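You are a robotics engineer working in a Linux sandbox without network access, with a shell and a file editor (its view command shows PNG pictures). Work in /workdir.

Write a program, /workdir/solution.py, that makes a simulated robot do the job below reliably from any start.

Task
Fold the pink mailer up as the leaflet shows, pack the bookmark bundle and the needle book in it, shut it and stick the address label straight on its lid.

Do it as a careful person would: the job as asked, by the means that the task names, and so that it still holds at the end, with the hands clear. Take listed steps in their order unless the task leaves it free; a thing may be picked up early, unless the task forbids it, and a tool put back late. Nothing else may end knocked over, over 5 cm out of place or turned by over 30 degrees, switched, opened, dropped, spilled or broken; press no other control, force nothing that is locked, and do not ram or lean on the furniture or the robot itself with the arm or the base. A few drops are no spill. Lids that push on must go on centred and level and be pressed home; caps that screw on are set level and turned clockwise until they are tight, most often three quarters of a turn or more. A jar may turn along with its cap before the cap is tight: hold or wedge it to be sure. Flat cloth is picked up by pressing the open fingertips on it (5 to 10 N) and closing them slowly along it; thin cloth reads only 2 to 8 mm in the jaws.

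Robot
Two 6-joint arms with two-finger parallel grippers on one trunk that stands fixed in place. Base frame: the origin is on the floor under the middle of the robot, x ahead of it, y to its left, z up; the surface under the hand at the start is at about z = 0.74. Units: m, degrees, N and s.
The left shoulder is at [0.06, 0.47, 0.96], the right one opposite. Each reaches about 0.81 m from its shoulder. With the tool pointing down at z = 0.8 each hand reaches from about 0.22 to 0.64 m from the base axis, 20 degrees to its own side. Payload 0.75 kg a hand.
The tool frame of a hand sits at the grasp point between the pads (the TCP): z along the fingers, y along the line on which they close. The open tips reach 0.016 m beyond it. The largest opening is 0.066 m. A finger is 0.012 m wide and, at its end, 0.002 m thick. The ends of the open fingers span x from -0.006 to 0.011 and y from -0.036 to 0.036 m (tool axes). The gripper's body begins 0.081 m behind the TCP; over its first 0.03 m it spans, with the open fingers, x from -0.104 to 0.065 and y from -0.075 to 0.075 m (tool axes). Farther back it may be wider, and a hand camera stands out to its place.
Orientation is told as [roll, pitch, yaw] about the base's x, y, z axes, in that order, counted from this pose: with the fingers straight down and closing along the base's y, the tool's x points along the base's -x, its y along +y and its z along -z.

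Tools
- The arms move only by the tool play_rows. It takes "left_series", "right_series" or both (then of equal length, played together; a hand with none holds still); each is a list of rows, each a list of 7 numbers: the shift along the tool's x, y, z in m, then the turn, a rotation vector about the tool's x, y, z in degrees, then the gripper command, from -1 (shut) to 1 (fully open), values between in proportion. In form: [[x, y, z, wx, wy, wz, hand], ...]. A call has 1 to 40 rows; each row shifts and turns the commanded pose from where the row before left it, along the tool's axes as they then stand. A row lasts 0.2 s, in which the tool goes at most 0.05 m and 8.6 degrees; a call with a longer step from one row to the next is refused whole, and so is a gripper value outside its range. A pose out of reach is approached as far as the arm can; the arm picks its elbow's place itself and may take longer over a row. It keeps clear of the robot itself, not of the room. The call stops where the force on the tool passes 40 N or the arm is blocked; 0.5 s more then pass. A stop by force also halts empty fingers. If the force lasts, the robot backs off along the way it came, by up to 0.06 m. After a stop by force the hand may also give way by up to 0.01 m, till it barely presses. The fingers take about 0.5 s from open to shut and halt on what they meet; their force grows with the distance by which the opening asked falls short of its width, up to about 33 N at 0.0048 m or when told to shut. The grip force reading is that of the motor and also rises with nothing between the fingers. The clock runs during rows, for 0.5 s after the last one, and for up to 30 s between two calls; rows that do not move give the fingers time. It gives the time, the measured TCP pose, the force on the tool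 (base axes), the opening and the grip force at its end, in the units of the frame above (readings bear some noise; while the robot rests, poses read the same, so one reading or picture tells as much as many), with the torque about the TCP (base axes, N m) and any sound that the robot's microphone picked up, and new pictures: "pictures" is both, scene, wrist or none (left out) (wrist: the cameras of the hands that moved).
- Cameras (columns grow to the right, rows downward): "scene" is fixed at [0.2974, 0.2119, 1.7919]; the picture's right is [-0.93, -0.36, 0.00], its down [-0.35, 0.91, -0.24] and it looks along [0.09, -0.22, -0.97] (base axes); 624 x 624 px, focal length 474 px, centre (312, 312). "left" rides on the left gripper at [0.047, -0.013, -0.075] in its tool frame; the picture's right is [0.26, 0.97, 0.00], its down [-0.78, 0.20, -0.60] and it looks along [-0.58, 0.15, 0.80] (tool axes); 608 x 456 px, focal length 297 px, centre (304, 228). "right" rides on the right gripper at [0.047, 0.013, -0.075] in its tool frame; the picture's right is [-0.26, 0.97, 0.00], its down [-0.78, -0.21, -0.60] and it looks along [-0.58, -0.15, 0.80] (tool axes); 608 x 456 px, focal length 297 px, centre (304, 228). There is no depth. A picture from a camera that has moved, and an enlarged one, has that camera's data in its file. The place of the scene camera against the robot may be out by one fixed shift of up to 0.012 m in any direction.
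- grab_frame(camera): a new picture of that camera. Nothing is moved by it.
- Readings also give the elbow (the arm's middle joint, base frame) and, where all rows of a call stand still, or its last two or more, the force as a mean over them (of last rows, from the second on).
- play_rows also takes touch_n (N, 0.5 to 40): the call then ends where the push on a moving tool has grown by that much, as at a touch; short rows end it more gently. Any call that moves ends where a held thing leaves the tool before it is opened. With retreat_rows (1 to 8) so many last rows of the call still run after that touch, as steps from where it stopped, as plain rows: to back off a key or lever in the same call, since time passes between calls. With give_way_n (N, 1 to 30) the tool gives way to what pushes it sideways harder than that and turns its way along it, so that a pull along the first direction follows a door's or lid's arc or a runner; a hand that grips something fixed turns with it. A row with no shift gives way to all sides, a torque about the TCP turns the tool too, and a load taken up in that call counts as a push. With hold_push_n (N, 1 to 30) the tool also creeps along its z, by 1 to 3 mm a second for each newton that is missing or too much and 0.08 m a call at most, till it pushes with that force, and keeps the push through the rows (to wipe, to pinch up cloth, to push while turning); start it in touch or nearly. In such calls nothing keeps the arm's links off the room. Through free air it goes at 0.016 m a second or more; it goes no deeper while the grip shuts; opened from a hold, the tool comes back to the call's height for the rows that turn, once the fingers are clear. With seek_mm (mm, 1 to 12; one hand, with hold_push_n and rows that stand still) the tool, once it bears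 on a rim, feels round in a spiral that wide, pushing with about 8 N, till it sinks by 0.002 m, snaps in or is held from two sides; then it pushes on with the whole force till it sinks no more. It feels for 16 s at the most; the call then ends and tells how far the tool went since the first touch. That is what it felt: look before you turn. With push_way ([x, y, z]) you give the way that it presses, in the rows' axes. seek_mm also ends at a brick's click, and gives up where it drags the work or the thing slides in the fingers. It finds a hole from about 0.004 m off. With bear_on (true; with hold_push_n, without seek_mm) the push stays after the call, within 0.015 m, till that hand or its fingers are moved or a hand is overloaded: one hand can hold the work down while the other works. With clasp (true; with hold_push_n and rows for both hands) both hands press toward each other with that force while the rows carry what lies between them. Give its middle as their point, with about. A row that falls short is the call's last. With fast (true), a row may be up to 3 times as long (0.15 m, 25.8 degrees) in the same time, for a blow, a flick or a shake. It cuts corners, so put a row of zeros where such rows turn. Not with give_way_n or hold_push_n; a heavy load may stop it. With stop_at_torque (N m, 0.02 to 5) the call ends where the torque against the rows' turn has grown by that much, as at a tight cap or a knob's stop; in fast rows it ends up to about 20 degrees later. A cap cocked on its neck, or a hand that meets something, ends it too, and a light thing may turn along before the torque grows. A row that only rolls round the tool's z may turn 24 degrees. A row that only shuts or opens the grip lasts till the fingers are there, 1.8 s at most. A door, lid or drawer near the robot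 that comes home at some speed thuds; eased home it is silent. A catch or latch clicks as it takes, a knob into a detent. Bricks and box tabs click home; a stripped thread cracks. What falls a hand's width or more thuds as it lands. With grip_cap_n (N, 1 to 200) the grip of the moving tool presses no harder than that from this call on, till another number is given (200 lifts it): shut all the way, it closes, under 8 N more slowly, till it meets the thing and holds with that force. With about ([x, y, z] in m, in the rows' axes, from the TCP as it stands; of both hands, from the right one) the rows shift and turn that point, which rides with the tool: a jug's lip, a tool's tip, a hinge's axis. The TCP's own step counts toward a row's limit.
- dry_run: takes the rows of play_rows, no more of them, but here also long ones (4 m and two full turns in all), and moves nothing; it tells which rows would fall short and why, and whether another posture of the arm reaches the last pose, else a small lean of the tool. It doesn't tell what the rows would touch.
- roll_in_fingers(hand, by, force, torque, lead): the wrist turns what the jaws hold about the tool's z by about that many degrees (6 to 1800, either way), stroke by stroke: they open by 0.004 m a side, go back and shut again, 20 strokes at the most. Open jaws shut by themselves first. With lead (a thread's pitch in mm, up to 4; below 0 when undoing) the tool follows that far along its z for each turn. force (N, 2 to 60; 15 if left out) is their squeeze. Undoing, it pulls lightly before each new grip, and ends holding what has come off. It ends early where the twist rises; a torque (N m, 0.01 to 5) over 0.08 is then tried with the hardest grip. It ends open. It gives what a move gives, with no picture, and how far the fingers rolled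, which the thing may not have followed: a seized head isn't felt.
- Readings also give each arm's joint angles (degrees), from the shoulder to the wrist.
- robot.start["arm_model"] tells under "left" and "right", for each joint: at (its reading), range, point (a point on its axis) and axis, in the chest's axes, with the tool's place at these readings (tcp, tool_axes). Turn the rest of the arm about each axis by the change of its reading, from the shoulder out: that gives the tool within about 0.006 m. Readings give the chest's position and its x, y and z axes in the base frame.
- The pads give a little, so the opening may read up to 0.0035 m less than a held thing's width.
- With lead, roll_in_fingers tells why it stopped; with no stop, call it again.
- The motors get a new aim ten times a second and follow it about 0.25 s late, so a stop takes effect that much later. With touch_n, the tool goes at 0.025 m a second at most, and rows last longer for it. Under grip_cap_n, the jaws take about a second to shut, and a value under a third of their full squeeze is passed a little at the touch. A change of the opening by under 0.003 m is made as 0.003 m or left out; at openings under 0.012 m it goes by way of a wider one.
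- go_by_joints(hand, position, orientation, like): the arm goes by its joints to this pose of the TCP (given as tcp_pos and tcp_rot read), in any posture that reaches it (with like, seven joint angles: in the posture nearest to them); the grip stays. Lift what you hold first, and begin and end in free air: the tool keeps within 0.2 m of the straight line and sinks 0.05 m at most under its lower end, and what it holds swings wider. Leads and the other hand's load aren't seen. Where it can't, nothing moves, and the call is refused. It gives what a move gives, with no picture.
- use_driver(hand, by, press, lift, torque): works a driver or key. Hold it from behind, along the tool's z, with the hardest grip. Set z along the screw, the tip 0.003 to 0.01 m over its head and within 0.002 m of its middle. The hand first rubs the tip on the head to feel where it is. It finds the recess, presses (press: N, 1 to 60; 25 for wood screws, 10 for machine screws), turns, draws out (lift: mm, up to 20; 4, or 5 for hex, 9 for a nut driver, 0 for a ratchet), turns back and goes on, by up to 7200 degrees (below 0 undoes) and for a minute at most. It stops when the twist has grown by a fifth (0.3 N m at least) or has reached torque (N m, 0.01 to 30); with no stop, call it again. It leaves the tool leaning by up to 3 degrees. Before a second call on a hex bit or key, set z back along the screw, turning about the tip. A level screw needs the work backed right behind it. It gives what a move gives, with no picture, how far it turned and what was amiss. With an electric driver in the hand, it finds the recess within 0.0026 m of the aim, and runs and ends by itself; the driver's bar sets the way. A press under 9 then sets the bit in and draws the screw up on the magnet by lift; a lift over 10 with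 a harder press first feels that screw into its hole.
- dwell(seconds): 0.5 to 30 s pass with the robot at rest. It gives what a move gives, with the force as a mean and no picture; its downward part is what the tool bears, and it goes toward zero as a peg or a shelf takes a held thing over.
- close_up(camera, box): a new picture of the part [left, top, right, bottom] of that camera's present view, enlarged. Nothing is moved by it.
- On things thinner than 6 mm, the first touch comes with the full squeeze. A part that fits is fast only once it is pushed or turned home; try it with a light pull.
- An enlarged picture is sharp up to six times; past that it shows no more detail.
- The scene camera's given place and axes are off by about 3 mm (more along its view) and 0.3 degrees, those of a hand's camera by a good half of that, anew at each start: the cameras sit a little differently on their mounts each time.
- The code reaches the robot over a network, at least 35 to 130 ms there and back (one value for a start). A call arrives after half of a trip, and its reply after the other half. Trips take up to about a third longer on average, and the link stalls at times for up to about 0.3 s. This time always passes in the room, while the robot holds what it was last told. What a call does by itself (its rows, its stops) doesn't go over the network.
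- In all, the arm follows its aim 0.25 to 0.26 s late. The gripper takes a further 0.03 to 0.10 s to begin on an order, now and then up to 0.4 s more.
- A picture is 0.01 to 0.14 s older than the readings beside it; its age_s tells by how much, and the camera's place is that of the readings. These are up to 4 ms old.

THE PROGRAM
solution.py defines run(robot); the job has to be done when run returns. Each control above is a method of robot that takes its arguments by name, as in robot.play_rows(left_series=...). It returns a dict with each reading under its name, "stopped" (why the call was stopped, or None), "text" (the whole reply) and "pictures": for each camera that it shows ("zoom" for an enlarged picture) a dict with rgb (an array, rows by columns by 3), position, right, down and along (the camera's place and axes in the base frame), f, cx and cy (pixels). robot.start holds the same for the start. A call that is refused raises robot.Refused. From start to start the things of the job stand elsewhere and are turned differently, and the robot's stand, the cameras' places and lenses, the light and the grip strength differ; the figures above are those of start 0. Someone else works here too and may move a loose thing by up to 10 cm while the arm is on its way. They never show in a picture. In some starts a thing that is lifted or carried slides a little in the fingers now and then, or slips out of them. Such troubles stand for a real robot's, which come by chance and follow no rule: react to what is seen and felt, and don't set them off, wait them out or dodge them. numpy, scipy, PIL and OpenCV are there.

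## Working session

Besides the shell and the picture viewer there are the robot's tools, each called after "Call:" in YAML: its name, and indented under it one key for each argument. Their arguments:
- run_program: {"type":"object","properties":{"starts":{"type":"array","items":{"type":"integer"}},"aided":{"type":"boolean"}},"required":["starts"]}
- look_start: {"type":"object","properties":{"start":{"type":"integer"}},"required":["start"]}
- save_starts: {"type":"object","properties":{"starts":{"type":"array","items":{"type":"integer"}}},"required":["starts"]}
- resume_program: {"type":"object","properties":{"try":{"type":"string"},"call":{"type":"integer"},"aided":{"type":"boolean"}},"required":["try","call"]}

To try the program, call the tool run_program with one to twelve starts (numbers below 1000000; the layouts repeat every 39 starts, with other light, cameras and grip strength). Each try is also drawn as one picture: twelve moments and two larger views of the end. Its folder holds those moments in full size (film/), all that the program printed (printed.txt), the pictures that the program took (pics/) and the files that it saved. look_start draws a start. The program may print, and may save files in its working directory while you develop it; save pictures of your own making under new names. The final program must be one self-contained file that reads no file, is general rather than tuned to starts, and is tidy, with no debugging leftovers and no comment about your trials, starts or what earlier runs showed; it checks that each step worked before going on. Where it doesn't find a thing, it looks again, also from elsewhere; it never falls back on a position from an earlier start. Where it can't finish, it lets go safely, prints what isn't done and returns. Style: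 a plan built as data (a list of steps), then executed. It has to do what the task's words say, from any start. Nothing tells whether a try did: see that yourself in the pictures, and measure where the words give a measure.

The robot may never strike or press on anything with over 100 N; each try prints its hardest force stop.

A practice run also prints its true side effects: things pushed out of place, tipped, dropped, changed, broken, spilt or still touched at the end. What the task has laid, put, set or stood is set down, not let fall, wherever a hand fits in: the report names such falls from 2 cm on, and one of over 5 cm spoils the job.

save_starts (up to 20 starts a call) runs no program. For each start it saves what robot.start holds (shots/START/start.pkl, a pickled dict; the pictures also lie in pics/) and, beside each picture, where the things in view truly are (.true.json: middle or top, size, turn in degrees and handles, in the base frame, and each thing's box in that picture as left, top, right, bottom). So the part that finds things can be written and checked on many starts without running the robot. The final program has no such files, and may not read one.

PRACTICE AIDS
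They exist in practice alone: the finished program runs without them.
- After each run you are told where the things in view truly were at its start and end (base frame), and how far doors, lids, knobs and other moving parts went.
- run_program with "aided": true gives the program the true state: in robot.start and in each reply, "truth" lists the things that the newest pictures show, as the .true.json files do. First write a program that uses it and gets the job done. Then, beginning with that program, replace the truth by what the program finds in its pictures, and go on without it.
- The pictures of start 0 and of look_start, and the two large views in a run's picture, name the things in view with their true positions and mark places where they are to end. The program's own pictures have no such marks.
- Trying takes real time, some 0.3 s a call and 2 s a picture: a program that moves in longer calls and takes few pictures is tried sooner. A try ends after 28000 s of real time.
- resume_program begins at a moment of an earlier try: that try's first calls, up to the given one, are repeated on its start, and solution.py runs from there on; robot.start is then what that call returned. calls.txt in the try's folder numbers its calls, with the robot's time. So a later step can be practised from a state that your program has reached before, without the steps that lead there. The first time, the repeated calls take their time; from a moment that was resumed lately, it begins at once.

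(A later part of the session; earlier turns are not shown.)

Call:
run_program:
  starts: [10,33,17,36,5,12,21,28]
  aided: true

```text
start 10: the program ran to its end; ended at 1165 s after 900 calls; force stops 1, the hardest at 43 N; side effects: none; picture: runs/079_start10/film.png
truly, at the start (base frame, m): pink mailer middle [0.313, 0.062, 0.741], turned -68.0 degrees; bookmark bundle middle [0.458, 0.464, 0.753], turned 25.0 degrees; pink mailer inside top [0.316, 0.064, 0.743], turned -68.0 degrees; needle book middle [0.499, 0.368, 0.753], turned 19.0 degrees; address label middle [0.365, -0.323, 0.815], turned -80.0 degrees; white order tray middle [0.479, 0.414, 0.746], turned 23.0 degrees; pink mailer left lid wing middle [0.425, 0.215, 0.741], turned to 0.0 degrees (shut 90.0, open 0.0); pink mailer right front ear middle [0.279, -0.069, 0.741], turned to -0.0 degrees (shut 90.0, open 0.0); pink mailer left back ear middle [0.346, 0.194, 0.741], turned to 0.0 degrees (shut 90.0, open 0.0); pink mailer right outer wall middle [0.357, -0.05, 0.741], turned to -0.0 degrees (shut 90.0, open 0.0); pink mailer right wall top middle [0.369, -0.08, 0.741], turned to -0.0 degrees (shut 90.0, open 0.0); pink mailer front wall middle [0.238, 0.033, 0.741], turned to 0.0 degrees (shut 90.0, open 0.0); pink mailer right inner wall middle [0.381, -0.11, 0.741], turned to -0.0 degrees (shut 90.0, open 0.0); pink mailer left inner wall middle [0.244, 0.235, 0.741], turned to -0.0 degrees (shut 90.0, open 0.0); pink mailer left wall top middle [0.256, 0.205, 0.741], turned to -0.0 degrees (shut 90.0, open 0.0); pink mailer right back ear middle [0.427, -0.01, 0.741], turned to 0.0 degrees (shut 90.0, open 0.0)
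truly, at the end (base frame, m): address label middle [0.357, 0.002, 0.8], turned -80.0 degrees; label feeder middle [0.414, -0.314, 0.777], turned -80.0 degrees; white order tray middle [0.479, 0.413, 0.746], turned 23.0 degrees; pink mailer left wall top middle [0.332, 0.106, 0.8], turned to 93.5 degrees (shut 90.0, open 0.0); pink mailer left outer wall middle [0.331, 0.109, 0.771], turned to 89.5 degrees (shut 90.0, open 0.0); pink mailer left inner wall middle [0.333, 0.102, 0.771], turned to 85.8 degrees (shut 90.0, open 0.0); pink mailer left lid wing middle [0.335, 0.097, 0.777], turned to 93.9 degrees (shut 90.0, open 0.0); yellow t-shirt middle [0.55, -0.58, 0.78], its own corners (two of the hem, then the upper outer ends) [[0.537, -0.61, 0.751], [0.546, -0.552, 0.747], [0.521, -0.494, 0.746], [0.604, -0.63, 0.746]], the middle of its top edge [0.554, -0.537, 0.791], 17% lying open; pink mailer right wall top middle [0.366, -0.066, 0.8], turned to 93.5 degrees (shut 90.0, open 0.0); pink mailer right front ear middle [0.338, -0.071, 0.77], turned to 89.4 degrees (shut 90.0, open 0.0); pink mailer right outer wall middle [0.367, -0.069, 0.771], turned to 89.5 degrees (shut 90.0, open 0.0); pink mailer right inner wall middle [0.366, -0.062, 0.771], turned to 85.8 degrees (shut 90.0, open 0.0); pink mailer right lid wing middle [0.366, -0.056, 0.777], turned to 94.9 degrees (shut 90.0, open 0.0); pink mailer lid middle [0.35, 0.02, 0.798], turned to 91.5 degrees (shut 90.0, open 0.0); pink mailer tuck flap middle [0.301, 0.011, 0.77], turned to 88.1 degrees (shut 90.0, open 0.0); pink mailer front wall middle [0.298, 0.01, 0.771], turned to 89.3 degrees (shut 90.0, open 0.0)
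truly, parts that move: pink mailer left lid wing turns from 90 (shut) to 0 (open) degrees: 0 at the start, 0 to 163.9 on the way, 93.9 at the end; pink mailer right front ear turns from 90 (shut) to 0 (open) degrees: -0 at the start, -25.8 to 157.4 on the way, 89.4 at the end; pink mailer left back ear turns from 90 (shut) to 0 (open) degrees: 0 at the start, -59.5 to 165.3 on the way, 89.4 at the end; pink mailer right outer wall turns from 90 (shut) to 0 (open) degrees: -0 at the start, -6.1 to 90.5 on the way, 89.5 at the end; pink mailer right wall top turns from 90 (shut) to 0 (open) degrees: -0 at the start, -0.3 to 98.3 on the way, 93.5 at the end; pink mailer front wall turns from 90 (shut) to 0 (open) degrees: 0 at the start, -1.3 to 145.6 on the way, 89.3 at the end; pink mailer right inner wall turns from 90 (shut) to 0 (open) degrees: -0 at the start, -0 to 111 on the way, 85.8 at the end; pink mailer left inner wall turns from 90 (shut) to 0 (open) degrees: -0 at the start, -0 to 110.9 on the way, 85.8 at the end
Trouble: a hand was stopped.
calls 900 sim 1165 real 1104

start 33: the program ran to its end; ended at 1178 s after 888 calls; force stops 1, the hardest at 45 N; side effects: none; picture: runs/079_start33/film.png
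truly, at the start (base frame, m): pink mailer middle [0.24, 0.045, 0.741], turned -88.0 degrees; bookmark bundle middle [0.403, 0.38, 0.753], turned -101.0 degrees; pink mailer inside top [0.244, 0.045, 0.743], turned -88.0 degrees; needle book middle [0.301, 0.404, 0.753], turned -107.0 degrees; address label middle [0.315, -0.334, 0.815], turned -58.0 degrees; pink mailer right back ear middle [0.324, -0.062, 0.741], turned to 0.0 degrees (shut 90.0, open 0.0); pink mailer back wall middle [0.322, 0.048, 0.741], turned to -0.0 degrees (shut 90.0, open 0.0); pink mailer right outer wall middle [0.244, -0.075, 0.741], turned to -0.0 degrees (shut 90.0, open 0.0); pink mailer right wall top middle [0.245, -0.108, 0.741], turned to -0.0 degrees (shut 90.0, open 0.0); pink mailer right lid wing middle [0.404, -0.051, 0.741], turned to 0.0 degrees (shut 90.0, open 0.0); pink mailer lid middle [0.401, 0.05, 0.741], turned to -0.0 degrees (shut 90.0, open 0.0); pink mailer right front ear middle [0.165, -0.068, 0.741], turned to -0.0 degrees (shut 90.0, open 0.0); pink mailer right inner wall middle [0.247, -0.14, 0.741], turned to -0.0 degrees (shut 90.0, open 0.0); pink mailer front wall middle [0.16, 0.042, 0.741], turned to 0.0 degrees (shut 90.0, open 0.0); pink mailer left back ear middle [0.316, 0.157, 0.741], turned to 0.0 degrees (shut 90.0, open 0.0); pink mailer left outer wall middle [0.237, 0.165, 0.741], turned to -0.0 degrees (shut 90.0, open 0.0)
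truly, at the end (base frame, m): address label middle [0.349, 0.008, 0.8], turned -92.0 degrees; label feeder middle [0.357, -0.308, 0.777], turned -58.0 degrees; white order tray middle [0.35, 0.393, 0.746], turned -103.0 degrees; yellow t-shirt middle [0.5, -0.579, 0.78], its own corners (two of the hem, then the upper outer ends) [[0.487, -0.61, 0.751], [0.497, -0.552, 0.747], [0.471, -0.494, 0.746], [0.554, -0.63, 0.746]], the middle of its top edge [0.504, -0.537, 0.791], 17% lying open; pink mailer left wall top middle [0.343, 0.117, 0.8], turned to 93.4 degrees (shut 90.0, open 0.0); pink mailer left outer wall middle [0.343, 0.12, 0.771], turned to 89.5 degrees (shut 90.0, open 0.0); pink mailer left inner wall middle [0.343, 0.113, 0.771], turned to 85.9 degrees (shut 90.0, open 0.0); pink mailer left lid wing middle [0.344, 0.107, 0.777], turned to 93.2 degrees (shut 90.0, open 0.0); pink mailer right wall top middle [0.342, -0.058, 0.8], turned to 91.8 degrees (shut 90.0, open 0.0); pink mailer right outer wall middle [0.342, -0.062, 0.771], turned to 89.5 degrees (shut 90.0, open 0.0); pink mailer right front ear middle [0.313, -0.058, 0.77], turned to 89.4 degrees (shut 90.0, open 0.0); pink mailer right inner wall middle [0.342, -0.055, 0.772], turned to 87.5 degrees (shut 90.0, open 0.0); pink mailer right lid wing middle [0.343, -0.049, 0.777], turned to 93.1 degrees (shut 90.0, open 0.0); cream sewing basket middle [0.602, -0.572, 0.767], turned -90.0 degrees; pink mailer lid middle [0.343, 0.029, 0.798], turned to 91.5 degrees (shut 90.0, open 0.0); pink mailer front wall middle [0.291, 0.03, 0.771], turned to 89.2 degrees (shut 90.0, open 0.0)
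truly, parts that move: pink mailer right back ear turns from 90 (shut) to 0 (open) degrees: 0 at the start, -56.4 to 158.2 on the way, 89.4 at the end; pink mailer back wall turns from 90 (shut) to 0 (open) degrees: -0 at the start, -0.1 to 154.2 on the way, 91.2 at the end; pink mailer right outer wall turns from 90 (shut) to 0 (open) degrees: -0 at the start, -5.5 to 90.5 on the way, 89.5 at the end; pink mailer right wall top turns from 90 (shut) to 0 (open) degrees: -0 at the start, -0.2 to 98.4 on the way, 91.8 at the end; pink mailer right lid wing turns from 90 (shut) to 0 (open) degrees: 0 at the start, -1.2 to 160 on the way, 93.1 at the end; pink mailer lid turns from 90 (shut) to 0 (open) degrees: -0 at the start, -60.1 to 91.5 on the way, 91.5 at the end; pink mailer right front ear turns from 90 (shut) to 0 (open) degrees: -0 at the start, -27.9 to 153.4 on the way, 89.4 at the end; pink mailer right inner wall turns from 90 (shut) to 0 (open) degrees: -0 at the start, -0 to 112.9 on the way, 87.5 at the end
Trouble: a hand was stopped.
calls 888 sim 1178 real 1120

start 17: the program ran to its end; ended at 1112 s after 881 calls; force stops 2, the hardest at 42 N; side effects: none; picture: runs/079_start17/film.png
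truly, at the start (base frame, m): pink mailer middle [0.367, 0.027, 0.741], turned -118.0 degrees; bookmark bundle middle [0.383, 0.322, 0.753], turned 177.0 degrees; pink mailer inside top [0.371, 0.025, 0.743], turned -118.0 degrees; needle book middle [0.392, 0.427, 0.753], turned 171.0 degrees; address label middle [0.378, -0.294, 0.815], turned -82.0 degrees; pink mailer right outer wall middle [0.311, -0.08, 0.741], turned to -0.0 degrees (shut 90.0, open 0.0); pink mailer right back ear middle [0.386, -0.107, 0.741], turned to 0.0 degrees (shut 90.0, open 0.0); pink mailer right wall top middle [0.296, -0.109, 0.741], turned to -0.0 degrees (shut 90.0, open 0.0); pink mailer right inner wall middle [0.281, -0.137, 0.741], turned to 0.0 degrees (shut 90.0, open 0.0); pink mailer right front ear middle [0.246, -0.033, 0.741], turned to -0.0 degrees (shut 90.0, open 0.0); pink mailer back wall middle [0.439, -0.011, 0.741], turned to -0.0 degrees (shut 90.0, open 0.0); pink mailer right lid wing middle [0.462, -0.137, 0.741], turned to 0.0 degrees (shut 90.0, open 0.0); pink mailer front wall middle [0.296, 0.065, 0.741], turned to 0.0 degrees (shut 90.0, open 0.0); pink mailer left front ear middle [0.348, 0.161, 0.741], turned to -0.0 degrees (shut 90.0, open 0.0); white order tray middle [0.388, 0.377, 0.746], turned 175.0 degrees; pink mailer left inner wall middle [0.453, 0.191, 0.741], turned to -0.0 degrees (shut 90.0, open 0.0)
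truly, at the end (base frame, m): pink mailer middle [0.356, -0.002, 0.741], turned -79.0 degrees; address label middle [0.363, -0.024, 0.8], turned -79.0 degrees; white order tray middle [0.388, 0.377, 0.746], turned 175.0 degrees; label feeder middle [0.423, -0.289, 0.777], turned -81.0 degrees; pink mailer left wall top middle [0.34, 0.084, 0.8], turned to 93.7 degrees (shut 90.0, open 0.0); pink mailer right wall top middle [0.373, -0.088, 0.801], turned to 86.4 degrees (shut 90.0, open 0.0); pink mailer right front ear middle [0.344, -0.094, 0.77], turned to 89.4 degrees (shut 90.0, open 0.0); pink mailer left outer wall middle [0.339, 0.087, 0.771], turned to 89.5 degrees (shut 90.0, open 0.0); pink mailer right outer wall middle [0.373, -0.092, 0.771], turned to 89.5 degrees (shut 90.0, open 0.0); yellow t-shirt middle [0.6, -0.529, 0.78], its own corners (two of the hem, then the upper outer ends) [[0.587, -0.56, 0.751], [0.597, -0.502, 0.747], [0.571, -0.444, 0.746], [0.654, -0.58, 0.746]], the middle of its top edge [0.604, -0.487, 0.791], 17% lying open; pink mailer left inner wall middle [0.34, 0.08, 0.771], turned to 85.6 degrees (shut 90.0, open 0.0); pink mailer right inner wall middle [0.372, -0.085, 0.772], turned to 92.9 degrees (shut 90.0, open 0.0); pink mailer left lid wing middle [0.343, 0.075, 0.777], turned to 92.6 degrees (shut 90.0, open 0.0); pink mailer right lid wing middle [0.372, -0.079, 0.777], turned to 94.3 degrees (shut 90.0, open 0.0); pink mailer front wall middle [0.305, -0.012, 0.771], turned to 89.3 degrees (shut 90.0, open 0.0); pink mailer tuck flap middle [0.308, -0.012, 0.77], turned to 88.1 degrees (shut 90.0, open 0.0)
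truly, parts that move: pink mailer right outer wall turns from 90 (shut) to 0 (open) degrees: -0 at the start, -6.1 to 90.5 on the way, 89.5 at the end; pink mailer right back ear turns from 90 (shut) to 0 (open) degrees: 0 at the start, -61.1 to 158.8 on the way, 89.4 at the end; pink mailer right wall top turns from 90 (shut) to 0 (open) degrees: -0 at the start, -0.1 to 98.3 on the way, 86.4 at the end; pink mailer right inner wall turns from 90 (shut) to 0 (open) degrees: 0 at the start, 0 to 112.8 on the way, 92.9 at the end; pink mailer right front ear turns from 90 (shut) to 0 (open) degrees: -0 at the start, -27.9 to 161.9 on the way, 89.4 at the end; pink mailer back wall turns from 90 (shut) to 0 (open) degrees: -0 at the start, -0.1 to 155.6 on the way, 91.2 at the end; pink mailer right lid wing turns from 90 (shut) to 0 (open) degrees: 0 at the start, -0.2 to 160.5 on the way, 94.3 at the end; pink mailer front wall turns from 90 (shut) to 0 (open) degrees: 0 at the start, 0 to 146.8 on the way, 89.3 at the end
Trouble: a hand was stopped.
Trouble: a hand was stopped.
calls 881 sim 1112 real 1068

start 36: the program ran to its end; ended at 1079 s after 897 calls; force stops 2, the hardest at 43 N; side effects: none; picture: runs/079_start36/film.png
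truly, at the start (base frame, m): pink mailer middle [0.238, 0.094, 0.741], turned -64.0 degrees; bookmark bundle middle [0.374, 0.381, 0.753], turned 86.0 degrees; pink mailer inside top [0.242, 0.096, 0.743], turned -64.0 degrees; needle book middle [0.478, 0.37, 0.753], turned 80.0 degrees; address label middle [0.313, -0.281, 0.815], turned -83.0 degrees; pink mailer right outer wall middle [0.291, -0.014, 0.741], turned to -0.0 degrees (shut 90.0, open 0.0); pink mailer right wall top middle [0.306, -0.044, 0.741], turned to -0.0 degrees (shut 90.0, open 0.0); pink mailer right inner wall middle [0.32, -0.072, 0.741], turned to -0.0 degrees (shut 90.0, open 0.0); pink mailer right front ear middle [0.215, -0.04, 0.741], turned to -0.0 degrees (shut 90.0, open 0.0); pink mailer right back ear middle [0.358, 0.03, 0.741], turned to 0.0 degrees (shut 90.0, open 0.0); pink mailer front wall middle [0.166, 0.058, 0.741], turned to 0.0 degrees (shut 90.0, open 0.0); pink mailer back wall middle [0.311, 0.13, 0.741], turned to -0.0 degrees (shut 90.0, open 0.0); pink mailer right lid wing middle [0.427, 0.074, 0.741], turned to 0.0 degrees (shut 90.0, open 0.0); pink mailer lid middle [0.382, 0.165, 0.741], turned to -0.0 degrees (shut 90.0, open 0.0); white order tray middle [0.429, 0.375, 0.746], turned 84.0 degrees; label feeder middle [0.36, -0.275, 0.777], turned -83.0 degrees
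truly, at the end (base frame, m): pink mailer middle [0.341, 0.032, 0.741], turned -78.0 degrees; address label middle [0.313, -0.28, 0.815], turned -84.0 degrees; label feeder middle [0.361, -0.275, 0.777], turned -83.0 degrees; white order tray middle [0.428, 0.375, 0.746], turned 84.0 degrees; pink mailer right wall top middle [0.359, -0.054, 0.8], turned to 92.7 degrees (shut 90.0, open 0.0); pink mailer right front ear middle [0.33, -0.06, 0.77], turned to 89.4 degrees (shut 90.0, open 0.0); pink mailer right outer wall middle [0.359, -0.057, 0.771], turned to 89.5 degrees (shut 90.0, open 0.0); pink mailer left wall top middle [0.323, 0.118, 0.801], turned to 89.7 degrees (shut 90.0, open 0.0); pink mailer right inner wall middle [0.358, -0.05, 0.772], turned to 86.6 degrees (shut 90.0, open 0.0); pink mailer right lid wing middle [0.357, -0.044, 0.778], turned to 94.4 degrees (shut 90.0, open 0.0); yellow t-shirt middle [0.5, -0.53, 0.78], its own corners (two of the hem, then the upper outer ends) [[0.487, -0.56, 0.751], [0.496, -0.502, 0.747], [0.471, -0.444, 0.746], [0.554, -0.58, 0.746]], the middle of its top edge [0.504, -0.487, 0.791], 17% lying open; pink mailer left outer wall middle [0.322, 0.121, 0.771], turned to 89.5 degrees (shut 90.0, open 0.0); pink mailer left inner wall middle [0.323, 0.114, 0.772], turned to 89.6 degrees (shut 90.0, open 0.0); pink mailer tuck flap middle [0.293, 0.022, 0.772], turned to 89.3 degrees (shut 90.0, open 0.0); pink mailer front wall middle [0.29, 0.021, 0.771], turned to 89.2 degrees (shut 90.0, open 0.0); pink mailer lid middle [0.341, 0.032, 0.799], turned to 90.2 degrees (shut 90.0, open 0.0)
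truly, parts that move: pink mailer right outer wall turns from 90 (shut) to 0 (open) degrees: -0 at the start, -3 to 90.6 on the way, 89.5 at the end; pink mailer right wall top turns from 90 (shut) to 0 (open) degrees: -0 at the start, -0 to 98.3 on the way, 92.7 at the end; pink mailer right inner wall turns from 90 (shut) to 0 (open) degrees: -0 at the start, -0 to 118.6 on the way, 86.6 at the end; pink mailer right front ear turns from 90 (shut) to 0 (open) degrees: -0 at the start, -37.7 to 156.5 on the way, 89.4 at the end; pink mailer right back ear turns from 90 (shut) to 0 (open) degrees: 0 at the start, -56.6 to 170.5 on the way, 89.5 at the end; pink mailer front wall turns from 90 (shut) to 0 (open) degrees: 0 at the start, 0 to 149.1 on the way, 89.2 at the end; pink mailer back wall turns from 90 (shut) to 0 (open) degrees: -0 at the start, -0.1 to 154.3 on the way, 90.9 at the end; pink mailer right lid wing turns from 90 (shut) to 0 (open) degrees: 0 at the start, -1 to 165.3 on the way, 94.4 at the end
Trouble: a hand was stopped.
Trouble: the mailer has moved.
Trouble: a hand was stopped.
FAILED 20 peel the label off its feeder
calls 897 sim 1079 real 1065

start 5: the program ran to its end; ended at 1165 s after 934 calls; force stops 1, the hardest at 44 N; side effects: none; picture: runs/079_start5/film.png
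truly, at the start (base frame, m): pink mailer middle [0.324, -0.048, 0.741], turned -97.0 degrees; bookmark bundle middle [0.48, 0.352, 0.753], turned 5.0 degrees; pink mailer inside top [0.328, -0.049, 0.743], turned -97.0 degrees; needle book middle [0.486, 0.247, 0.753], turned -1.0 degrees; address label middle [0.393, -0.399, 0.815], turned -56.0 degrees; pink mailer left inner wall middle [0.346, 0.136, 0.741], turned to -0.0 degrees (shut 90.0, open 0.0); pink mailer left wall top middle [0.342, 0.104, 0.741], turned to -0.0 degrees (shut 90.0, open 0.0); pink mailer left outer wall middle [0.338, 0.072, 0.741], turned to -0.0 degrees (shut 90.0, open 0.0); pink mailer left back ear middle [0.416, 0.051, 0.741], turned to 0.0 degrees (shut 90.0, open 0.0); pink mailer left front ear middle [0.258, 0.071, 0.741], turned to -0.0 degrees (shut 90.0, open 0.0); white order tray middle [0.483, 0.297, 0.746], turned 3.0 degrees; pink mailer left lid wing middle [0.495, 0.033, 0.741], turned to 0.0 degrees (shut 90.0, open 0.0); pink mailer back wall middle [0.404, -0.058, 0.741], turned to -0.0 degrees (shut 90.0, open 0.0); pink mailer front wall middle [0.244, -0.038, 0.741], turned to 0.0 degrees (shut 90.0, open 0.0); pink mailer right front ear middle [0.231, -0.148, 0.741], turned to -0.0 degrees (shut 90.0, open 0.0); pink mailer right outer wall middle [0.309, -0.168, 0.741], turned to -0.0 degrees (shut 90.0, open 0.0)
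truly, at the end (base frame, m): pink mailer middle [0.354, 0.031, 0.741], turned -79.0 degrees; address label middle [0.364, 0.011, 0.8], turned -82.0 degrees; label feeder middle [0.434, -0.373, 0.777], turned -56.0 degrees; white order tray middle [0.487, 0.296, 0.746], turned 5.0 degrees; pink mailer left wall top middle [0.337, 0.117, 0.8], turned to 93.5 degrees (shut 90.0, open 0.0); pink mailer left outer wall middle [0.336, 0.12, 0.771], turned to 89.5 degrees (shut 90.0, open 0.0); pink mailer left inner wall middle [0.338, 0.113, 0.771], turned to 85.8 degrees (shut 90.0, open 0.0); pink mailer left lid wing middle [0.34, 0.107, 0.777], turned to 94.5 degrees (shut 90.0, open 0.0); yellow t-shirt middle [0.551, -0.629, 0.78], its own corners (two of the hem, then the upper outer ends) [[0.537, -0.66, 0.751], [0.547, -0.602, 0.747], [0.521, -0.544, 0.746], [0.604, -0.68, 0.746]], the middle of its top edge [0.554, -0.587, 0.791], 17% lying open; pink mailer right wall top middle [0.371, -0.055, 0.8], turned to 92.3 degrees (shut 90.0, open 0.0); pink mailer right front ear middle [0.342, -0.061, 0.77], turned to 89.4 degrees (shut 90.0, open 0.0); pink mailer right outer wall middle [0.372, -0.059, 0.771], turned to 89.5 degrees (shut 90.0, open 0.0); pink mailer right inner wall middle [0.37, -0.052, 0.772], turned to 87.0 degrees (shut 90.0, open 0.0); pink mailer lid middle [0.354, 0.031, 0.798], turned to 91.5 degrees (shut 90.0, open 0.0); pink mailer right lid wing middle [0.37, -0.046, 0.777], turned to 92.2 degrees (shut 90.0, open 0.0); pink mailer back wall middle [0.404, 0.04, 0.771], turned to 91.2 degrees (shut 90.0, open 0.0)
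truly, parts that move: pink mailer left inner wall turns from 90 (shut) to 0 (open) degrees: -0 at the start, -0 to 110.9 on the way, 85.8 at the end; pink mailer left wall top turns from 90 (shut) to 0 (open) degrees: -0 at the start, -0.3 to 95.7 on the way, 93.5 at the end; pink mailer left outer wall turns from 90 (shut) to 0 (open) degrees: -0 at the start, -4.4 to 90.9 on the way, 89.5 at the end; pink mailer left back ear turns from 90 (shut) to 0 (open) degrees: 0 at the start, -47.8 to 154.7 on the way, 89.5 at the end; pink mailer left front ear turns from 90 (shut) to 0 (open) degrees: -0 at the start, -34 to 163.3 on the way, 89.4 at the end; pink mailer left lid wing turns from 90 (shut) to 0 (open) degrees: 0 at the start, -0.2 to 161.2 on the way, 94.5 at the end; pink mailer back wall turns from 90 (shut) to 0 (open) degrees: -0 at the start, -0.1 to 151.7 on the way, 91.2 at the end; pink mailer front wall turns from 90 (shut) to 0 (open) degrees: 0 at the start, 0 to 148.1 on the way, 89.3 at the end
Trouble: the left hand cannot reach [489.  33. 762.].
Trouble: a hand was stopped.
calls 934 sim 1165 real 1145

start 12: the program ran to its end; ended at 1123 s after 887 calls; force stops 1, the hardest at 45 N; side effects: none; picture: runs/079_start12/film.png
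truly, at the start (base frame, m): pink mailer middle [0.293, -0.063, 0.741], turned -110.0 degrees; bookmark bundle middle [0.442, 0.339, 0.753], turned 97.0 degrees; pink mailer inside top [0.296, -0.064, 0.743], turned -110.0 degrees; needle book middle [0.547, 0.348, 0.753], turned 91.0 degrees; address label middle [0.386, -0.423, 0.815], turned -77.0 degrees; pink mailer right lid wing middle [0.41, -0.212, 0.741], turned to 0.0 degrees (shut 90.0, open 0.0); pink mailer back wall middle [0.369, -0.09, 0.741], turned to -0.0 degrees (shut 90.0, open 0.0); pink mailer lid middle [0.444, -0.117, 0.741], turned to -0.0 degrees (shut 90.0, open 0.0); pink mailer right back ear middle [0.33, -0.193, 0.741], turned to 0.0 degrees (shut 90.0, open 0.0); pink mailer tuck flap middle [0.515, -0.143, 0.741], turned to -0.0 degrees (shut 90.0, open 0.0); pink mailer right outer wall middle [0.252, -0.176, 0.741], turned to -0.0 degrees (shut 90.0, open 0.0); pink mailer right wall top middle [0.241, -0.207, 0.741], turned to -0.0 degrees (shut 90.0, open 0.0); pink mailer left lid wing middle [0.478, -0.022, 0.741], turned to 0.0 degrees (shut 90.0, open 0.0); pink mailer left back ear middle [0.405, 0.014, 0.741], turned to 0.0 degrees (shut 90.0, open 0.0); pink mailer right inner wall middle [0.23, -0.237, 0.741], turned to 0.0 degrees (shut 90.0, open 0.0); pink mailer front wall middle [0.217, -0.036, 0.741], turned to 0.0 degrees (shut 90.0, open 0.0)
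truly, at the end (base frame, m): pink mailer middle [0.342, -0.009, 0.741], turned -79.0 degrees; address label middle [0.35, -0.029, 0.8], turned -81.0 degrees; label feeder middle [0.434, -0.413, 0.777], turned -77.0 degrees; white order tray middle [0.497, 0.344, 0.746], turned 95.0 degrees; pink mailer right wall top middle [0.359, -0.095, 0.8], turned to 92.6 degrees (shut 90.0, open 0.0); pink mailer right front ear middle [0.331, -0.1, 0.77], turned to 89.4 degrees (shut 90.0, open 0.0); pink mailer right outer wall middle [0.36, -0.098, 0.771], turned to 89.5 degrees (shut 90.0, open 0.0); pink mailer left wall top middle [0.325, 0.078, 0.8], turned to 93.4 degrees (shut 90.0, open 0.0); pink mailer right inner wall middle [0.359, -0.091, 0.772], turned to 86.7 degrees (shut 90.0, open 0.0); pink mailer right lid wing middle [0.359, -0.085, 0.777], turned to 93.2 degrees (shut 90.0, open 0.0); pink mailer left outer wall middle [0.325, 0.081, 0.771], turned to 89.5 degrees (shut 90.0, open 0.0); pink mailer left inner wall middle [0.326, 0.074, 0.771], turned to 85.9 degrees (shut 90.0, open 0.0); pink mailer left lid wing middle [0.328, 0.069, 0.777], turned to 91.9 degrees (shut 90.0, open 0.0); yellow t-shirt middle [0.55, -0.63, 0.78], its own corners (two of the hem, then the upper outer ends) [[0.537, -0.66, 0.751], [0.546, -0.602, 0.747], [0.521, -0.544, 0.746], [0.604, -0.68, 0.746]], the middle of its top edge [0.554, -0.587, 0.791], 17% lying open; pink mailer front wall middle [0.292, -0.019, 0.771], turned to 89.3 degrees (shut 90.0, open 0.0); pink mailer tuck flap middle [0.294, -0.018, 0.77], turned to 88.1 degrees (shut 90.0, open 0.0)
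truly, parts that move: pink mailer right lid wing turns from 90 (shut) to 0 (open) degrees: 0 at the start, -1 to 160.5 on the way, 93.2 at the end; pink mailer back wall turns from 90 (shut) to 0 (open) degrees: -0 at the start, -0.1 to 154.9 on the way, 91.2 at the end; pink mailer lid turns from 90 (shut) to 0 (open) degrees: -0 at the start, -61.1 to 91.5 on the way, 91.5 at the end; pink mailer right back ear turns from 90 (shut) to 0 (open) degrees: 0 at the start, -58.8 to 157.3 on the way, 89.4 at the end; pink mailer tuck flap turns from 90 (shut) to 0 (open) degrees: -0 at the start, -0 to 120.7 on the way, 88.1 at the end; pink mailer right outer wall turns from 90 (shut) to 0 (open) degrees: -0 at the start, -4.5 to 90.5 on the way, 89.5 at the end; pink mailer right wall top turns from 90 (shut) to 0 (open) degrees: -0 at the start, -0.4 to 98.4 on the way, 92.6 at the end; pink mailer left lid wing turns from 90 (shut) to 0 (open) degrees: 0 at the start, 0 to 159.4 on the way, 91.9 at the end
Trouble: a hand was stopped.
calls 887 sim 1123 real 1082

start 21: the program ran to its end; ended at 1088 s after 877 calls; force stops 1, the hardest at 43 N; side effects: none; picture: runs/079_start21/film.png
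truly, at the start (base frame, m): pink mailer middle [0.258, -0.022, 0.741], turned -116.0 degrees; bookmark bundle middle [0.396, 0.274, 0.753], turned 178.0 degrees; pink mailer inside top [0.261, -0.023, 0.743], turned -116.0 degrees; needle book middle [0.405, 0.379, 0.753], turned 172.0 degrees; address label middle [0.31, -0.371, 0.815], turned -88.0 degrees; pink mailer left inner wall middle [0.339, 0.145, 0.741], turned to -0.0 degrees (shut 90.0, open 0.0); pink mailer left wall top middle [0.325, 0.116, 0.741], turned to -0.0 degrees (shut 90.0, open 0.0); pink mailer left outer wall middle [0.311, 0.087, 0.741], turned to -0.0 degrees (shut 90.0, open 0.0); pink mailer right back ear middle [0.281, -0.155, 0.741], turned to 0.0 degrees (shut 90.0, open 0.0); pink mailer right outer wall middle [0.205, -0.13, 0.741], turned to -0.0 degrees (shut 90.0, open 0.0); pink mailer back wall middle [0.331, -0.057, 0.741], turned to -0.0 degrees (shut 90.0, open 0.0); pink mailer left front ear middle [0.234, 0.112, 0.741], turned to -0.0 degrees (shut 90.0, open 0.0); pink mailer right wall top middle [0.191, -0.16, 0.741], turned to -0.0 degrees (shut 90.0, open 0.0); pink mailer left back ear middle [0.377, 0.042, 0.741], turned to 0.0 degrees (shut 90.0, open 0.0); pink mailer right lid wing middle [0.358, -0.183, 0.741], turned to 0.0 degrees (shut 90.0, open 0.0); pink mailer right inner wall middle [0.177, -0.188, 0.741], turned to 0.0 degrees (shut 90.0, open 0.0)
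truly, at the end (base frame, m): pink mailer middle [0.35, 0.05, 0.741], turned -86.0 degrees; address label middle [0.353, 0.029, 0.8], turned -88.0 degrees; label feeder middle [0.358, -0.37, 0.777], turned -88.0 degrees; white order tray middle [0.401, 0.329, 0.746], turned 176.0 degrees; pink mailer left wall top middle [0.344, 0.138, 0.8], turned to 93.3 degrees (shut 90.0, open 0.0); pink mailer left outer wall middle [0.344, 0.141, 0.771], turned to 89.5 degrees (shut 90.0, open 0.0); pink mailer left front ear middle [0.315, 0.136, 0.77], turned to 89.4 degrees (shut 90.0, open 0.0); pink mailer left inner wall middle [0.345, 0.134, 0.771], turned to 86.0 degrees (shut 90.0, open 0.0); pink mailer left lid wing middle [0.346, 0.128, 0.777], turned to 94.6 degrees (shut 90.0, open 0.0); yellow t-shirt middle [0.5, -0.63, 0.78], its own corners (two of the hem, then the upper outer ends) [[0.487, -0.66, 0.751], [0.496, -0.602, 0.747], [0.471, -0.544, 0.746], [0.554, -0.68, 0.746]], the middle of its top edge [0.504, -0.587, 0.791], 17% lying open; pink mailer lid middle [0.35, 0.05, 0.798], turned to 91.5 degrees (shut 90.0, open 0.0); pink mailer front wall middle [0.298, 0.047, 0.771], turned to 89.3 degrees (shut 90.0, open 0.0); pink mailer tuck flap middle [0.301, 0.047, 0.77], turned to 88.1 degrees (shut 90.0, open 0.0); pink mailer right wall top middle [0.355, -0.037, 0.8], turned to 92.8 degrees (shut 90.0, open 0.0); pink mailer back wall middle [0.401, 0.053, 0.771], turned to 91.2 degrees (shut 90.0, open 0.0); pink mailer right front ear middle [0.326, -0.039, 0.77], turned to 89.4 degrees (shut 90.0, open 0.0)
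truly, parts that move: pink mailer left inner wall turns from 90 (shut) to 0 (open) degrees: -0 at the start, -0 to 111 on the way, 86 at the end; pink mailer left wall top turns from 90 (shut) to 0 (open) degrees: -0 at the start, -0.4 to 97.1 on the way, 93.3 at the end; pink mailer left outer wall turns from 90 (shut) to 0 (open) degrees: -0 at the start, -7 to 90.6 on the way, 89.5 at the end; pink mailer right back ear turns from 90 (shut) to 0 (open) degrees: 0 at the start, -58.8 to 159.4 on the way, 89.4 at the end; pink mailer right outer wall turns from 90 (shut) to 0 (open) degrees: -0 at the start, -6 to 90.5 on the way, 89.5 at the end; pink mailer back wall turns from 90 (shut) to 0 (open) degrees: -0 at the start, -0.2 to 154.9 on the way, 91.2 at the end; pink mailer left front ear turns from 90 (shut) to 0 (open) degrees: -0 at the start, -36.8 to 165.2 on the way, 89.4 at the end; pink mailer right wall top turns from 90 (shut) to 0 (open) degrees: -0 at the start, -0.2 to 98.5 on the way, 92.8 at the end
Trouble: a hand was stopped.
calls 877 sim 1088 real 1080

start 28: the program crashed; ended at 1053 s after 874 calls; force stops 1, the hardest at 45 N; side effects: order label is still touched; picture: runs/079_start28/film.png
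truly, at the start (base frame, m): pink mailer middle [0.258, -0.025, 0.741], turned -109.0 degrees; bookmark bundle middle [0.338, 0.355, 0.753], turned -163.0 degrees; pink mailer inside top [0.262, -0.027, 0.743], turned -109.0 degrees; needle book middle [0.311, 0.456, 0.753], turned -169.0 degrees; address label middle [0.339, -0.346, 0.815], turned -101.0 degrees; pink mailer back wall middle [0.335, -0.051, 0.741], turned to -0.0 degrees (shut 90.0, open 0.0); white order tray middle [0.324, 0.408, 0.746], turned -165.0 degrees; pink mailer right back ear middle [0.298, -0.155, 0.741], turned to 0.0 degrees (shut 90.0, open 0.0); pink mailer right outer wall middle [0.22, -0.139, 0.741], turned to -0.0 degrees (shut 90.0, open 0.0); pink mailer front wall middle [0.182, 0.001, 0.741], turned to 0.0 degrees (shut 90.0, open 0.0); pink mailer left inner wall middle [0.318, 0.15, 0.741], turned to -0.0 degrees (shut 90.0, open 0.0); pink mailer lid middle [0.41, -0.077, 0.741], turned to -0.0 degrees (shut 90.0, open 0.0); pink mailer left back ear middle [0.369, 0.053, 0.741], turned to 0.0 degrees (shut 90.0, open 0.0); pink mailer left outer wall middle [0.297, 0.089, 0.741], turned to -0.0 degrees (shut 90.0, open 0.0); pink mailer right wall top middle [0.209, -0.17, 0.741], turned to -0.0 degrees (shut 90.0, open 0.0); pink mailer right lid wing middle [0.378, -0.173, 0.741], turned to 0.0 degrees (shut 90.0, open 0.0)
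truly, at the end (base frame, m): pink mailer middle [0.347, 0.025, 0.741], turned -81.0 degrees; address label middle [0.362, 0.023, 0.814], turned -88.0 degrees; pink mailer lid middle [0.347, 0.025, 0.798], turned to 91.5 degrees (shut 90.0, open 0.0); pink mailer back wall middle [0.397, 0.033, 0.771], turned to 91.2 degrees (shut 90.0, open 0.0); pink mailer left wall top middle [0.333, 0.111, 0.8], turned to 93.4 degrees (shut 90.0, open 0.0); pink mailer left lid wing middle [0.336, 0.102, 0.777], turned to 93.5 degrees (shut 90.0, open 0.0); pink mailer left inner wall middle [0.334, 0.108, 0.771], turned to 85.9 degrees (shut 90.0, open 0.0); pink mailer tuck flap middle [0.299, 0.017, 0.77], turned to 88.1 degrees (shut 90.0, open 0.0); pink mailer front wall middle [0.296, 0.017, 0.771], turned to 89.3 degrees (shut 90.0, open 0.0); pink mailer left outer wall middle [0.333, 0.115, 0.771], turned to 89.5 degrees (shut 90.0, open 0.0); pink mailer right lid wing middle [0.36, -0.052, 0.777], turned to 94.8 degrees (shut 90.0, open 0.0); pink mailer right wall top middle [0.361, -0.062, 0.801], turned to 90.0 degrees (shut 90.0, open 0.0); pink mailer right inner wall middle [0.36, -0.058, 0.772], turned to 89.3 degrees (shut 90.0, open 0.0); pink mailer left front ear middle [0.304, 0.107, 0.77], turned to 89.4 degrees (shut 90.0, open 0.0); pink mailer right outer wall middle [0.361, -0.065, 0.771], turned to 89.5 degrees (shut 90.0, open 0.0); pink mailer right front ear middle [0.332, -0.066, 0.77], turned to 89.4 degrees (shut 90.0, open 0.0)
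truly, parts that move: pink mailer back wall turns from 90 (shut) to 0 (open) degrees: -0 at the start, -0.1 to 154.9 on the way, 91.2 at the end; pink mailer right back ear turns from 90 (shut) to 0 (open) degrees: 0 at the start, -58.6 to 156.8 on the way, 89.4 at the end; pink mailer right outer wall turns from 90 (shut) to 0 (open) degrees: -0 at the start, -5 to 90.5 on the way, 89.5 at the end; pink mailer front wall turns from 90 (shut) to 0 (open) degrees: 0 at the start, 0 to 147.1 on the way, 89.3 at the end; pink mailer left inner wall turns from 90 (shut) to 0 (open) degrees: -0 at the start, -0 to 110.9 on the way, 85.9 at the end; pink mailer lid turns from 90 (shut) to 0 (open) degrees: -0 at the start, -62.8 to 91.5 on the way, 91.5 at the end; pink mailer left back ear turns from 90 (shut) to 0 (open) degrees: 0 at the start, -58.6 to 155.5 on the way, 89.4 at the end; pink mailer left outer wall turns from 90 (shut) to 0 (open) degrees: -0 at the start, -2.3 to 90.5 on the way, 89.5 at the end
Trouble: a hand was stopped.
Traceback (most recent call last):
  File "solution.py", line 1002, in run
    if not carry_out(rig,step): print('FAILED',number,step.name); break
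           ~~~~~~~~~^^^^^^^^^^
  File "solution.py", line 927, in carry_out
    attempt(rig,step.do,*step.arguments)
    ~~~~~~~^^^^^^^^^^^^^^^^^^^^^^^^^^^^^
  File "solution.py", line 921, in attempt
    try: return action(rig,*arguments)
                ~~~~~~^^^^^^^^^^^^^^^^
  File "solution.py", line 789, in lay_label
    h='right'; arm=rig.arm[h]; look(rig); way=lay_way(rig.mailer,arm.carries.grip)
                                                                 ^^^^^^^^^^^^^^^^
AttributeError: 'NoneType' object has no attribute 'grip'
```

```bash
cd /workdir; for d in runs/079_*; do echo "## $d"; grep -B2 -A1 -E "stop:.*(force|block)|TROUBLE|NOTE|unsettled|astray" $d/log.txt | grep -v "^--" | grep -v "left the tool" | cut -c1-150 | head -24; done
```

```text
## runs/079_start10
501 684 pinch R inner 55.9
503 687 pried 54.7 RI=30
504 688 stop: stopped in row 2 (right hand): the force on the tool passed its limit at 43 N (the reading
504 688 NOTE 7 stops so far: 1, the hardest at 43 N
504 688 TROUBLE a hand was stopped
505 691 NOTE 12 stops so far: 1, the hardest at 43 N
506 694 NOTE 12 stops so far: 1, the hardest at 43 N
509 694 look (-2.0,0.9,-0.0) RO=-0/0 RI=10/12
509 694 NOT DONE raise the right side
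512 694 look (0.0,0.0,-0.0)
513 700 NOTE 25 stops so far: 1, the hardest at 43 N
514 701 NOTE 2 stops so far: 1, the hardest at 43 N
515 702 NOTE 2 stops so far: 1, the hardest at 43 N
518 702 look (0.0,0.0,-0.0)
519 705 NOTE 6 stops so far: 1, the hardest at 43 N
520 706 NOTE 5 stops so far: 1, the hardest at 43 N
520 706 pinch side wall 8.4
521 708 NOTE 3 stops so far: 1, the hardest at 43 N
524 708 look (0.1,-2.0,-1.0)
525 714 NOTE 26 stops so far: 1, the hardest at 43 N
526 715 NOTE 2 stops so far: 1, the hardest at 43 N
527 716 NOTE 2 stops so far: 1, the hardest at 43 N
530 716 look (-0.9,-1.1,0.0) RI=10/10
533 716 look (0.0,0.0,0.0)
## runs/079_start12
492 654 pinch R inner 56.0
494 657 pried 54.9 RI=30
495 658 stop: stopped in row 2 (right hand): the force on the tool passed its limit at 45 N (the reading
495 658 NOTE 7 stops so far: 1, the hardest at 45 N
495 658 TROUBLE a hand was stopped
496 661 NOTE 11 stops so far: 1, the hardest at 45 N
497 664 NOTE 12 stops so far: 1, the hardest at 45 N
500 664 look (0.0,0.0,0.0) RO=0/0 RI=10/12
500 664 NOT DONE raise the right side
503 664 look (0.0,0.0,0.0)
504 671 NOTE 25 stops so far: 1, the hardest at 45 N
505 672 NOTE 2 stops so far: 1, the hardest at 45 N
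506 673 NOTE 2 stops so far: 1, the hardest at 45 N
509 673 look (0.0,0.0,0.0)
510 675 NOTE 6 stops so far: 1, the hardest at 45 N
511 676 NOTE 5 stops so far: 1, the hardest at 45 N
511 676 pinch side wall 8.4
512 678 NOTE 3 stops so far: 1, the hardest at 45 N
515 678 look (1.0,-1.0,-1.0)
516 684 NOTE 26 stops so far: 1, the hardest at 45 N
517 685 NOTE 2 stops so far: 1, the hardest at 45 N
520 685 look (-1.0,-0.0,-0.0) RI=10/10
523 685 look (0.0,0.0,-0.0)
524 692 NOTE 30 stops so far: 1, the hardest at 45 N
## runs/079_start17
462 627 pinch R inner 55.5
464 631 pried 54.5 RI=31
465 632 stop: stopped in row 2 (right hand): the force on the tool passed its limit at 42 N (the reading
465 632 NOTE 7 stops so far: 1, the hardest at 42 N
465 632 TROUBLE a hand was stopped
466 634 NOTE 11 stops so far: 1, the hardest at 42 N
467 638 NOTE 12 stops so far: 1, the hardest at 42 N
470 638 look (-2.0,1.0,0.0) RO=0/0 RI=10/12
470 638 NOT DONE raise the right side
473 638 look (0.0,0.0,0.0)
474 644 NOTE 25 stops so far: 1, the hardest at 42 N
475 645 NOTE 2 stops so far: 1, the hardest at 42 N
476 646 NOTE 2 stops so far: 1, the hardest at 42 N
479 646 look (0.0,0.0,0.0)
480 648 NOTE 6 stops so far: 1, the hardest at 42 N
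481 650 NOTE 5 stops so far: 1, the hardest at 42 N
481 650 pinch side wall 8.5
482 651 NOTE 3 stops so far: 1, the hardest at 42 N
485 651 look (-1.0,-0.0,0.0)
486 657 NOTE 26 stops so far: 1, the hardest at 42 N
487 658 NOTE 2 stops so far: 1, the hardest at 42 N
490 658 look (0.0,0.0,0.0) RI=10/10
493 658 look (0.0,0.0,0.0)
493 658 place 20 [370. 120.] -90
## runs/079_start21
481 630 pinch R inner 58.5
483 633 pried 57.2 RI=32
484 634 stop: stopped in row 2 (right hand): the force on the tool passed its limit at 43 N (the reading
484 634 NOTE 7 stops so far: 1, the hardest at 43 N
484 634 TROUBLE a hand was stopped
485 636 NOTE 12 stops so far: 1, the hardest at 43 N
486 640 NOTE 12 stops so far: 1, the hardest at 43 N
489 640 look (-1.0,0.0,0.0) RO=0/0 RI=10/12
489 640 NOT DONE raise the right side
492 640 look (0.0,0.0,0.0)
493 646 NOTE 25 stops so far: 1, the hardest at 43 N
494 647 NOTE 2 stops so far: 1, the hardest at 43 N
495 648 NOTE 2 stops so far: 1, the hardest at 43 N
498 648 look (0.0,0.0,0.0)
499 650 NOTE 6 stops so far: 1, the hardest at 43 N
500 651 NOTE 5 stops so far: 1, the hardest at 43 N
500 651 pinch side wall 8.4
501 652 NOTE 3 stops so far: 1, the hardest at 43 N
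504 652 look (3.0,-2.0,-1.0)
505 658 NOTE 26 stops so far: 1, the hardest at 43 N
506 659 NOTE 2 stops so far: 1, the hardest at 43 N
509 659 look (0.0,0.0,0.0) RI=10/10
512 659 look (0.0,0.0,0.0)
512 659 place 20 [370.  50.] -90
## runs/079_start28
489 631 pinch R inner 54.1
491 634 pried 53.5 RI=31
492 635 stop: stopped in row 2 (right hand): the force on the tool passed its limit at 45 N (the reading
492 635 NOTE 7 stops so far: 1, the hardest at 45 N
492 635 TROUBLE a hand was stopped
493 639 NOTE 11 stops so far: 1, the hardest at 45 N
494 642 NOTE 12 stops so far: 1, the hardest at 45 N
497 642 look (-1.0,0.0,0.0) RO=0/0 RI=10/12
497 642 NOT DONE raise the right side
500 642 look (0.0,0.0,0.0)
501 648 NOTE 25 stops so far: 1, the hardest at 45 N
502 649 NOTE 2 stops so far: 1, the hardest at 45 N
503 650 NOTE 2 stops so far: 1, the hardest at 45 N
506 650 look (0.0,0.0,0.0)
507 652 NOTE 6 stops so far: 1, the hardest at 45 N
508 653 NOTE 5 stops so far: 1, the hardest at 45 N
508 653 pinch side wall 8.3
509 654 NOTE 3 stops so far: 1, the hardest at 45 N
512 654 look (-2.0,0.0,0.0)
513 660 NOTE 27 stops so far: 1, the hardest at 45 N
514 661 NOTE 2 stops so far: 1, the hardest at 45 N
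517 661 look (0.0,-1.0,-1.0) RI=10/10
520 661 look (0.0,0.0,0.0)
520 661 place 20 [370.  70.] -90
## runs/079_start33
367 523 pinch L inner 56.2
369 526 pried 55.3 LI=30
370 527 stop: stopped in row 2 (left hand): the force on the tool passed its limit at 45 N (the readings
370 527 NOTE 7 stops so far: 1, the hardest at 45 N
370 527 TROUBLE a hand was stopped
371 530 NOTE 12 stops so far: 1, the hardest at 45 N
372 532 NOTE 5 stops so far: 1, the hardest at 45 N
375 532 look (2.0,0.1,0.0) RFE=-14/-22 RBE=-31/-22 LO=0/0 LI=9/12
375 532 NOT DONE raise the left side
378 532 look (0.0,0.0,0.0) RFE=-14/-22 RBE=-31/-22
379 538 NOTE 25 stops so far: 1, the hardest at 45 N
380 540 NOTE 4 stops so far: 1, the hardest at 45 N
381 541 NOTE 2 stops so far: 1, the hardest at 45 N
384 541 look (0.0,0.0,0.0) RFE=-14/-22 RBE=-31/-22
385 543 NOTE 7 stops so far: 1, the hardest at 45 N
385 543 hold right lag[-2  1  2] F[-4  2 15]
388 543 look (0.0,0.0,-1.0) RFE=-14/-22 RBE=-31/-22
389 550 NOTE 27 stops so far: 1, the hardest at 45 N
390 551 NOTE 2 stops so far: 1, the hardest at 45 N
393 551 look (0.0,0.0,0.0) RFE=-14/-22 RBE=-31/-22 LI=9/9
394 558 NOTE 31 stops so far: 1, the hardest at 45 N
395 559 NOTE 2 stops so far: 1, the hardest at 45 N
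398 559 look (0.0,0.0,0.0) RFE=-14/-22 RBE=-31/-22
399 565 NOTE 22 stops so far: 1, the hardest at 45 N
## runs/079_start36
28 26 spot left 5 ((120, 0, 3), 42, 80, 90)
28 26 tight spot left 5 ((120, 0, 3), 42, 80, 90)
29 31 NOTE 11 left hand out of reach, approached as far as the arm can: row 9 (row 9: the arm would meet the robot's body; short by 0.021 m and 2.0 de
36 34 look (0.0,0.0,0.0)
44 44 look (0.0,0.0,0.0)
45 46 hold right lag[ 1  0 -1] F[-3  5 14]
46 47 stop: stopped in row 5 (left hand): the force on the tool passed its limit at 40 N (the readings
46 47 NOTE 14 stops so far: 1, the hardest at 40 N
46 47 TROUBLE a hand was stopped
47 49 NOTE 5 stops so far: 1, the hardest at 40 N
48 50 NOTE 5 stops so far: 1, the hardest at 40 N
51 50 look (-56.0,-53.0,21.0) back=0/-0 lid=999/-0
51 50 TROUBLE the mailer has moved
51 50 NOT DONE raise the back wall
57 50 look (0.0,0.0,0.0)
57 50 place 20 [305.  20.] -90
58 55 NOTE 9 stops so far: 1, the hardest at 40 N
59 58 NOTE 14 stops so far: 1, the hardest at 40 N
59 58 spot left 16 ((120, 0, 3), 42, 80, 0)
60 63 NOTE 22 stops so far: 1, the hardest at 40 N
61 64 NOTE 2 stops so far: 1, the hardest at 40 N
64 64 look (0.0,0.0,0.0)
65 66 NOTE 7 stops so far: 1, the hardest at 40 N
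65 66 hold left lag[ 1  0 -1] F[-1  4 19]
## runs/079_start5
348 466 look (0.0,0.0,0.0) back=80/87 LBE=999/-22
353 470 look (0.0,0.0,0.0) back=80/80 LBE=-24/-22
353 470 TROUBLE the left hand cannot reach [489.  33. 762.]
358 475 look (0.3,-1.0,0.0) LBE=-24/100
541 702 pinch R inner 55.9
543 706 pried 54.9 RI=31
544 706 stop: stopped in row 2 (right hand): the force on the tool passed its limit at 44 N (the reading
544 706 NOTE 7 stops so far: 1, the hardest at 44 N
544 706 TROUBLE a hand was stopped
545 709 NOTE 12 stops so far: 1, the hardest at 44 N
546 712 NOTE 12 stops so far: 1, the hardest at 44 N
549 712 look (-1.0,-1.0,0.0) RO=0/0 RI=10/12
549 712 NOT DONE raise the right side
552 712 look (0.0,0.0,0.0)
553 718 NOTE 25 stops so far: 1, the hardest at 44 N
554 719 NOTE 2 stops so far: 1, the hardest at 44 N
555 720 NOTE 2 stops so far: 1, the hardest at 44 N
558 720 look (0.0,0.0,0.0)
559 722 NOTE 6 stops so far: 1, the hardest at 44 N
560 724 NOTE 5 stops so far: 1, the hardest at 44 N
560 724 pinch side wall 8.4
561 725 NOTE 3 stops so far: 1, the hardest at 44 N
564 725 look (0.0,0.0,-1.0)
565 731 NOTE 26 stops so far: 1, the hardest at 44 N
```

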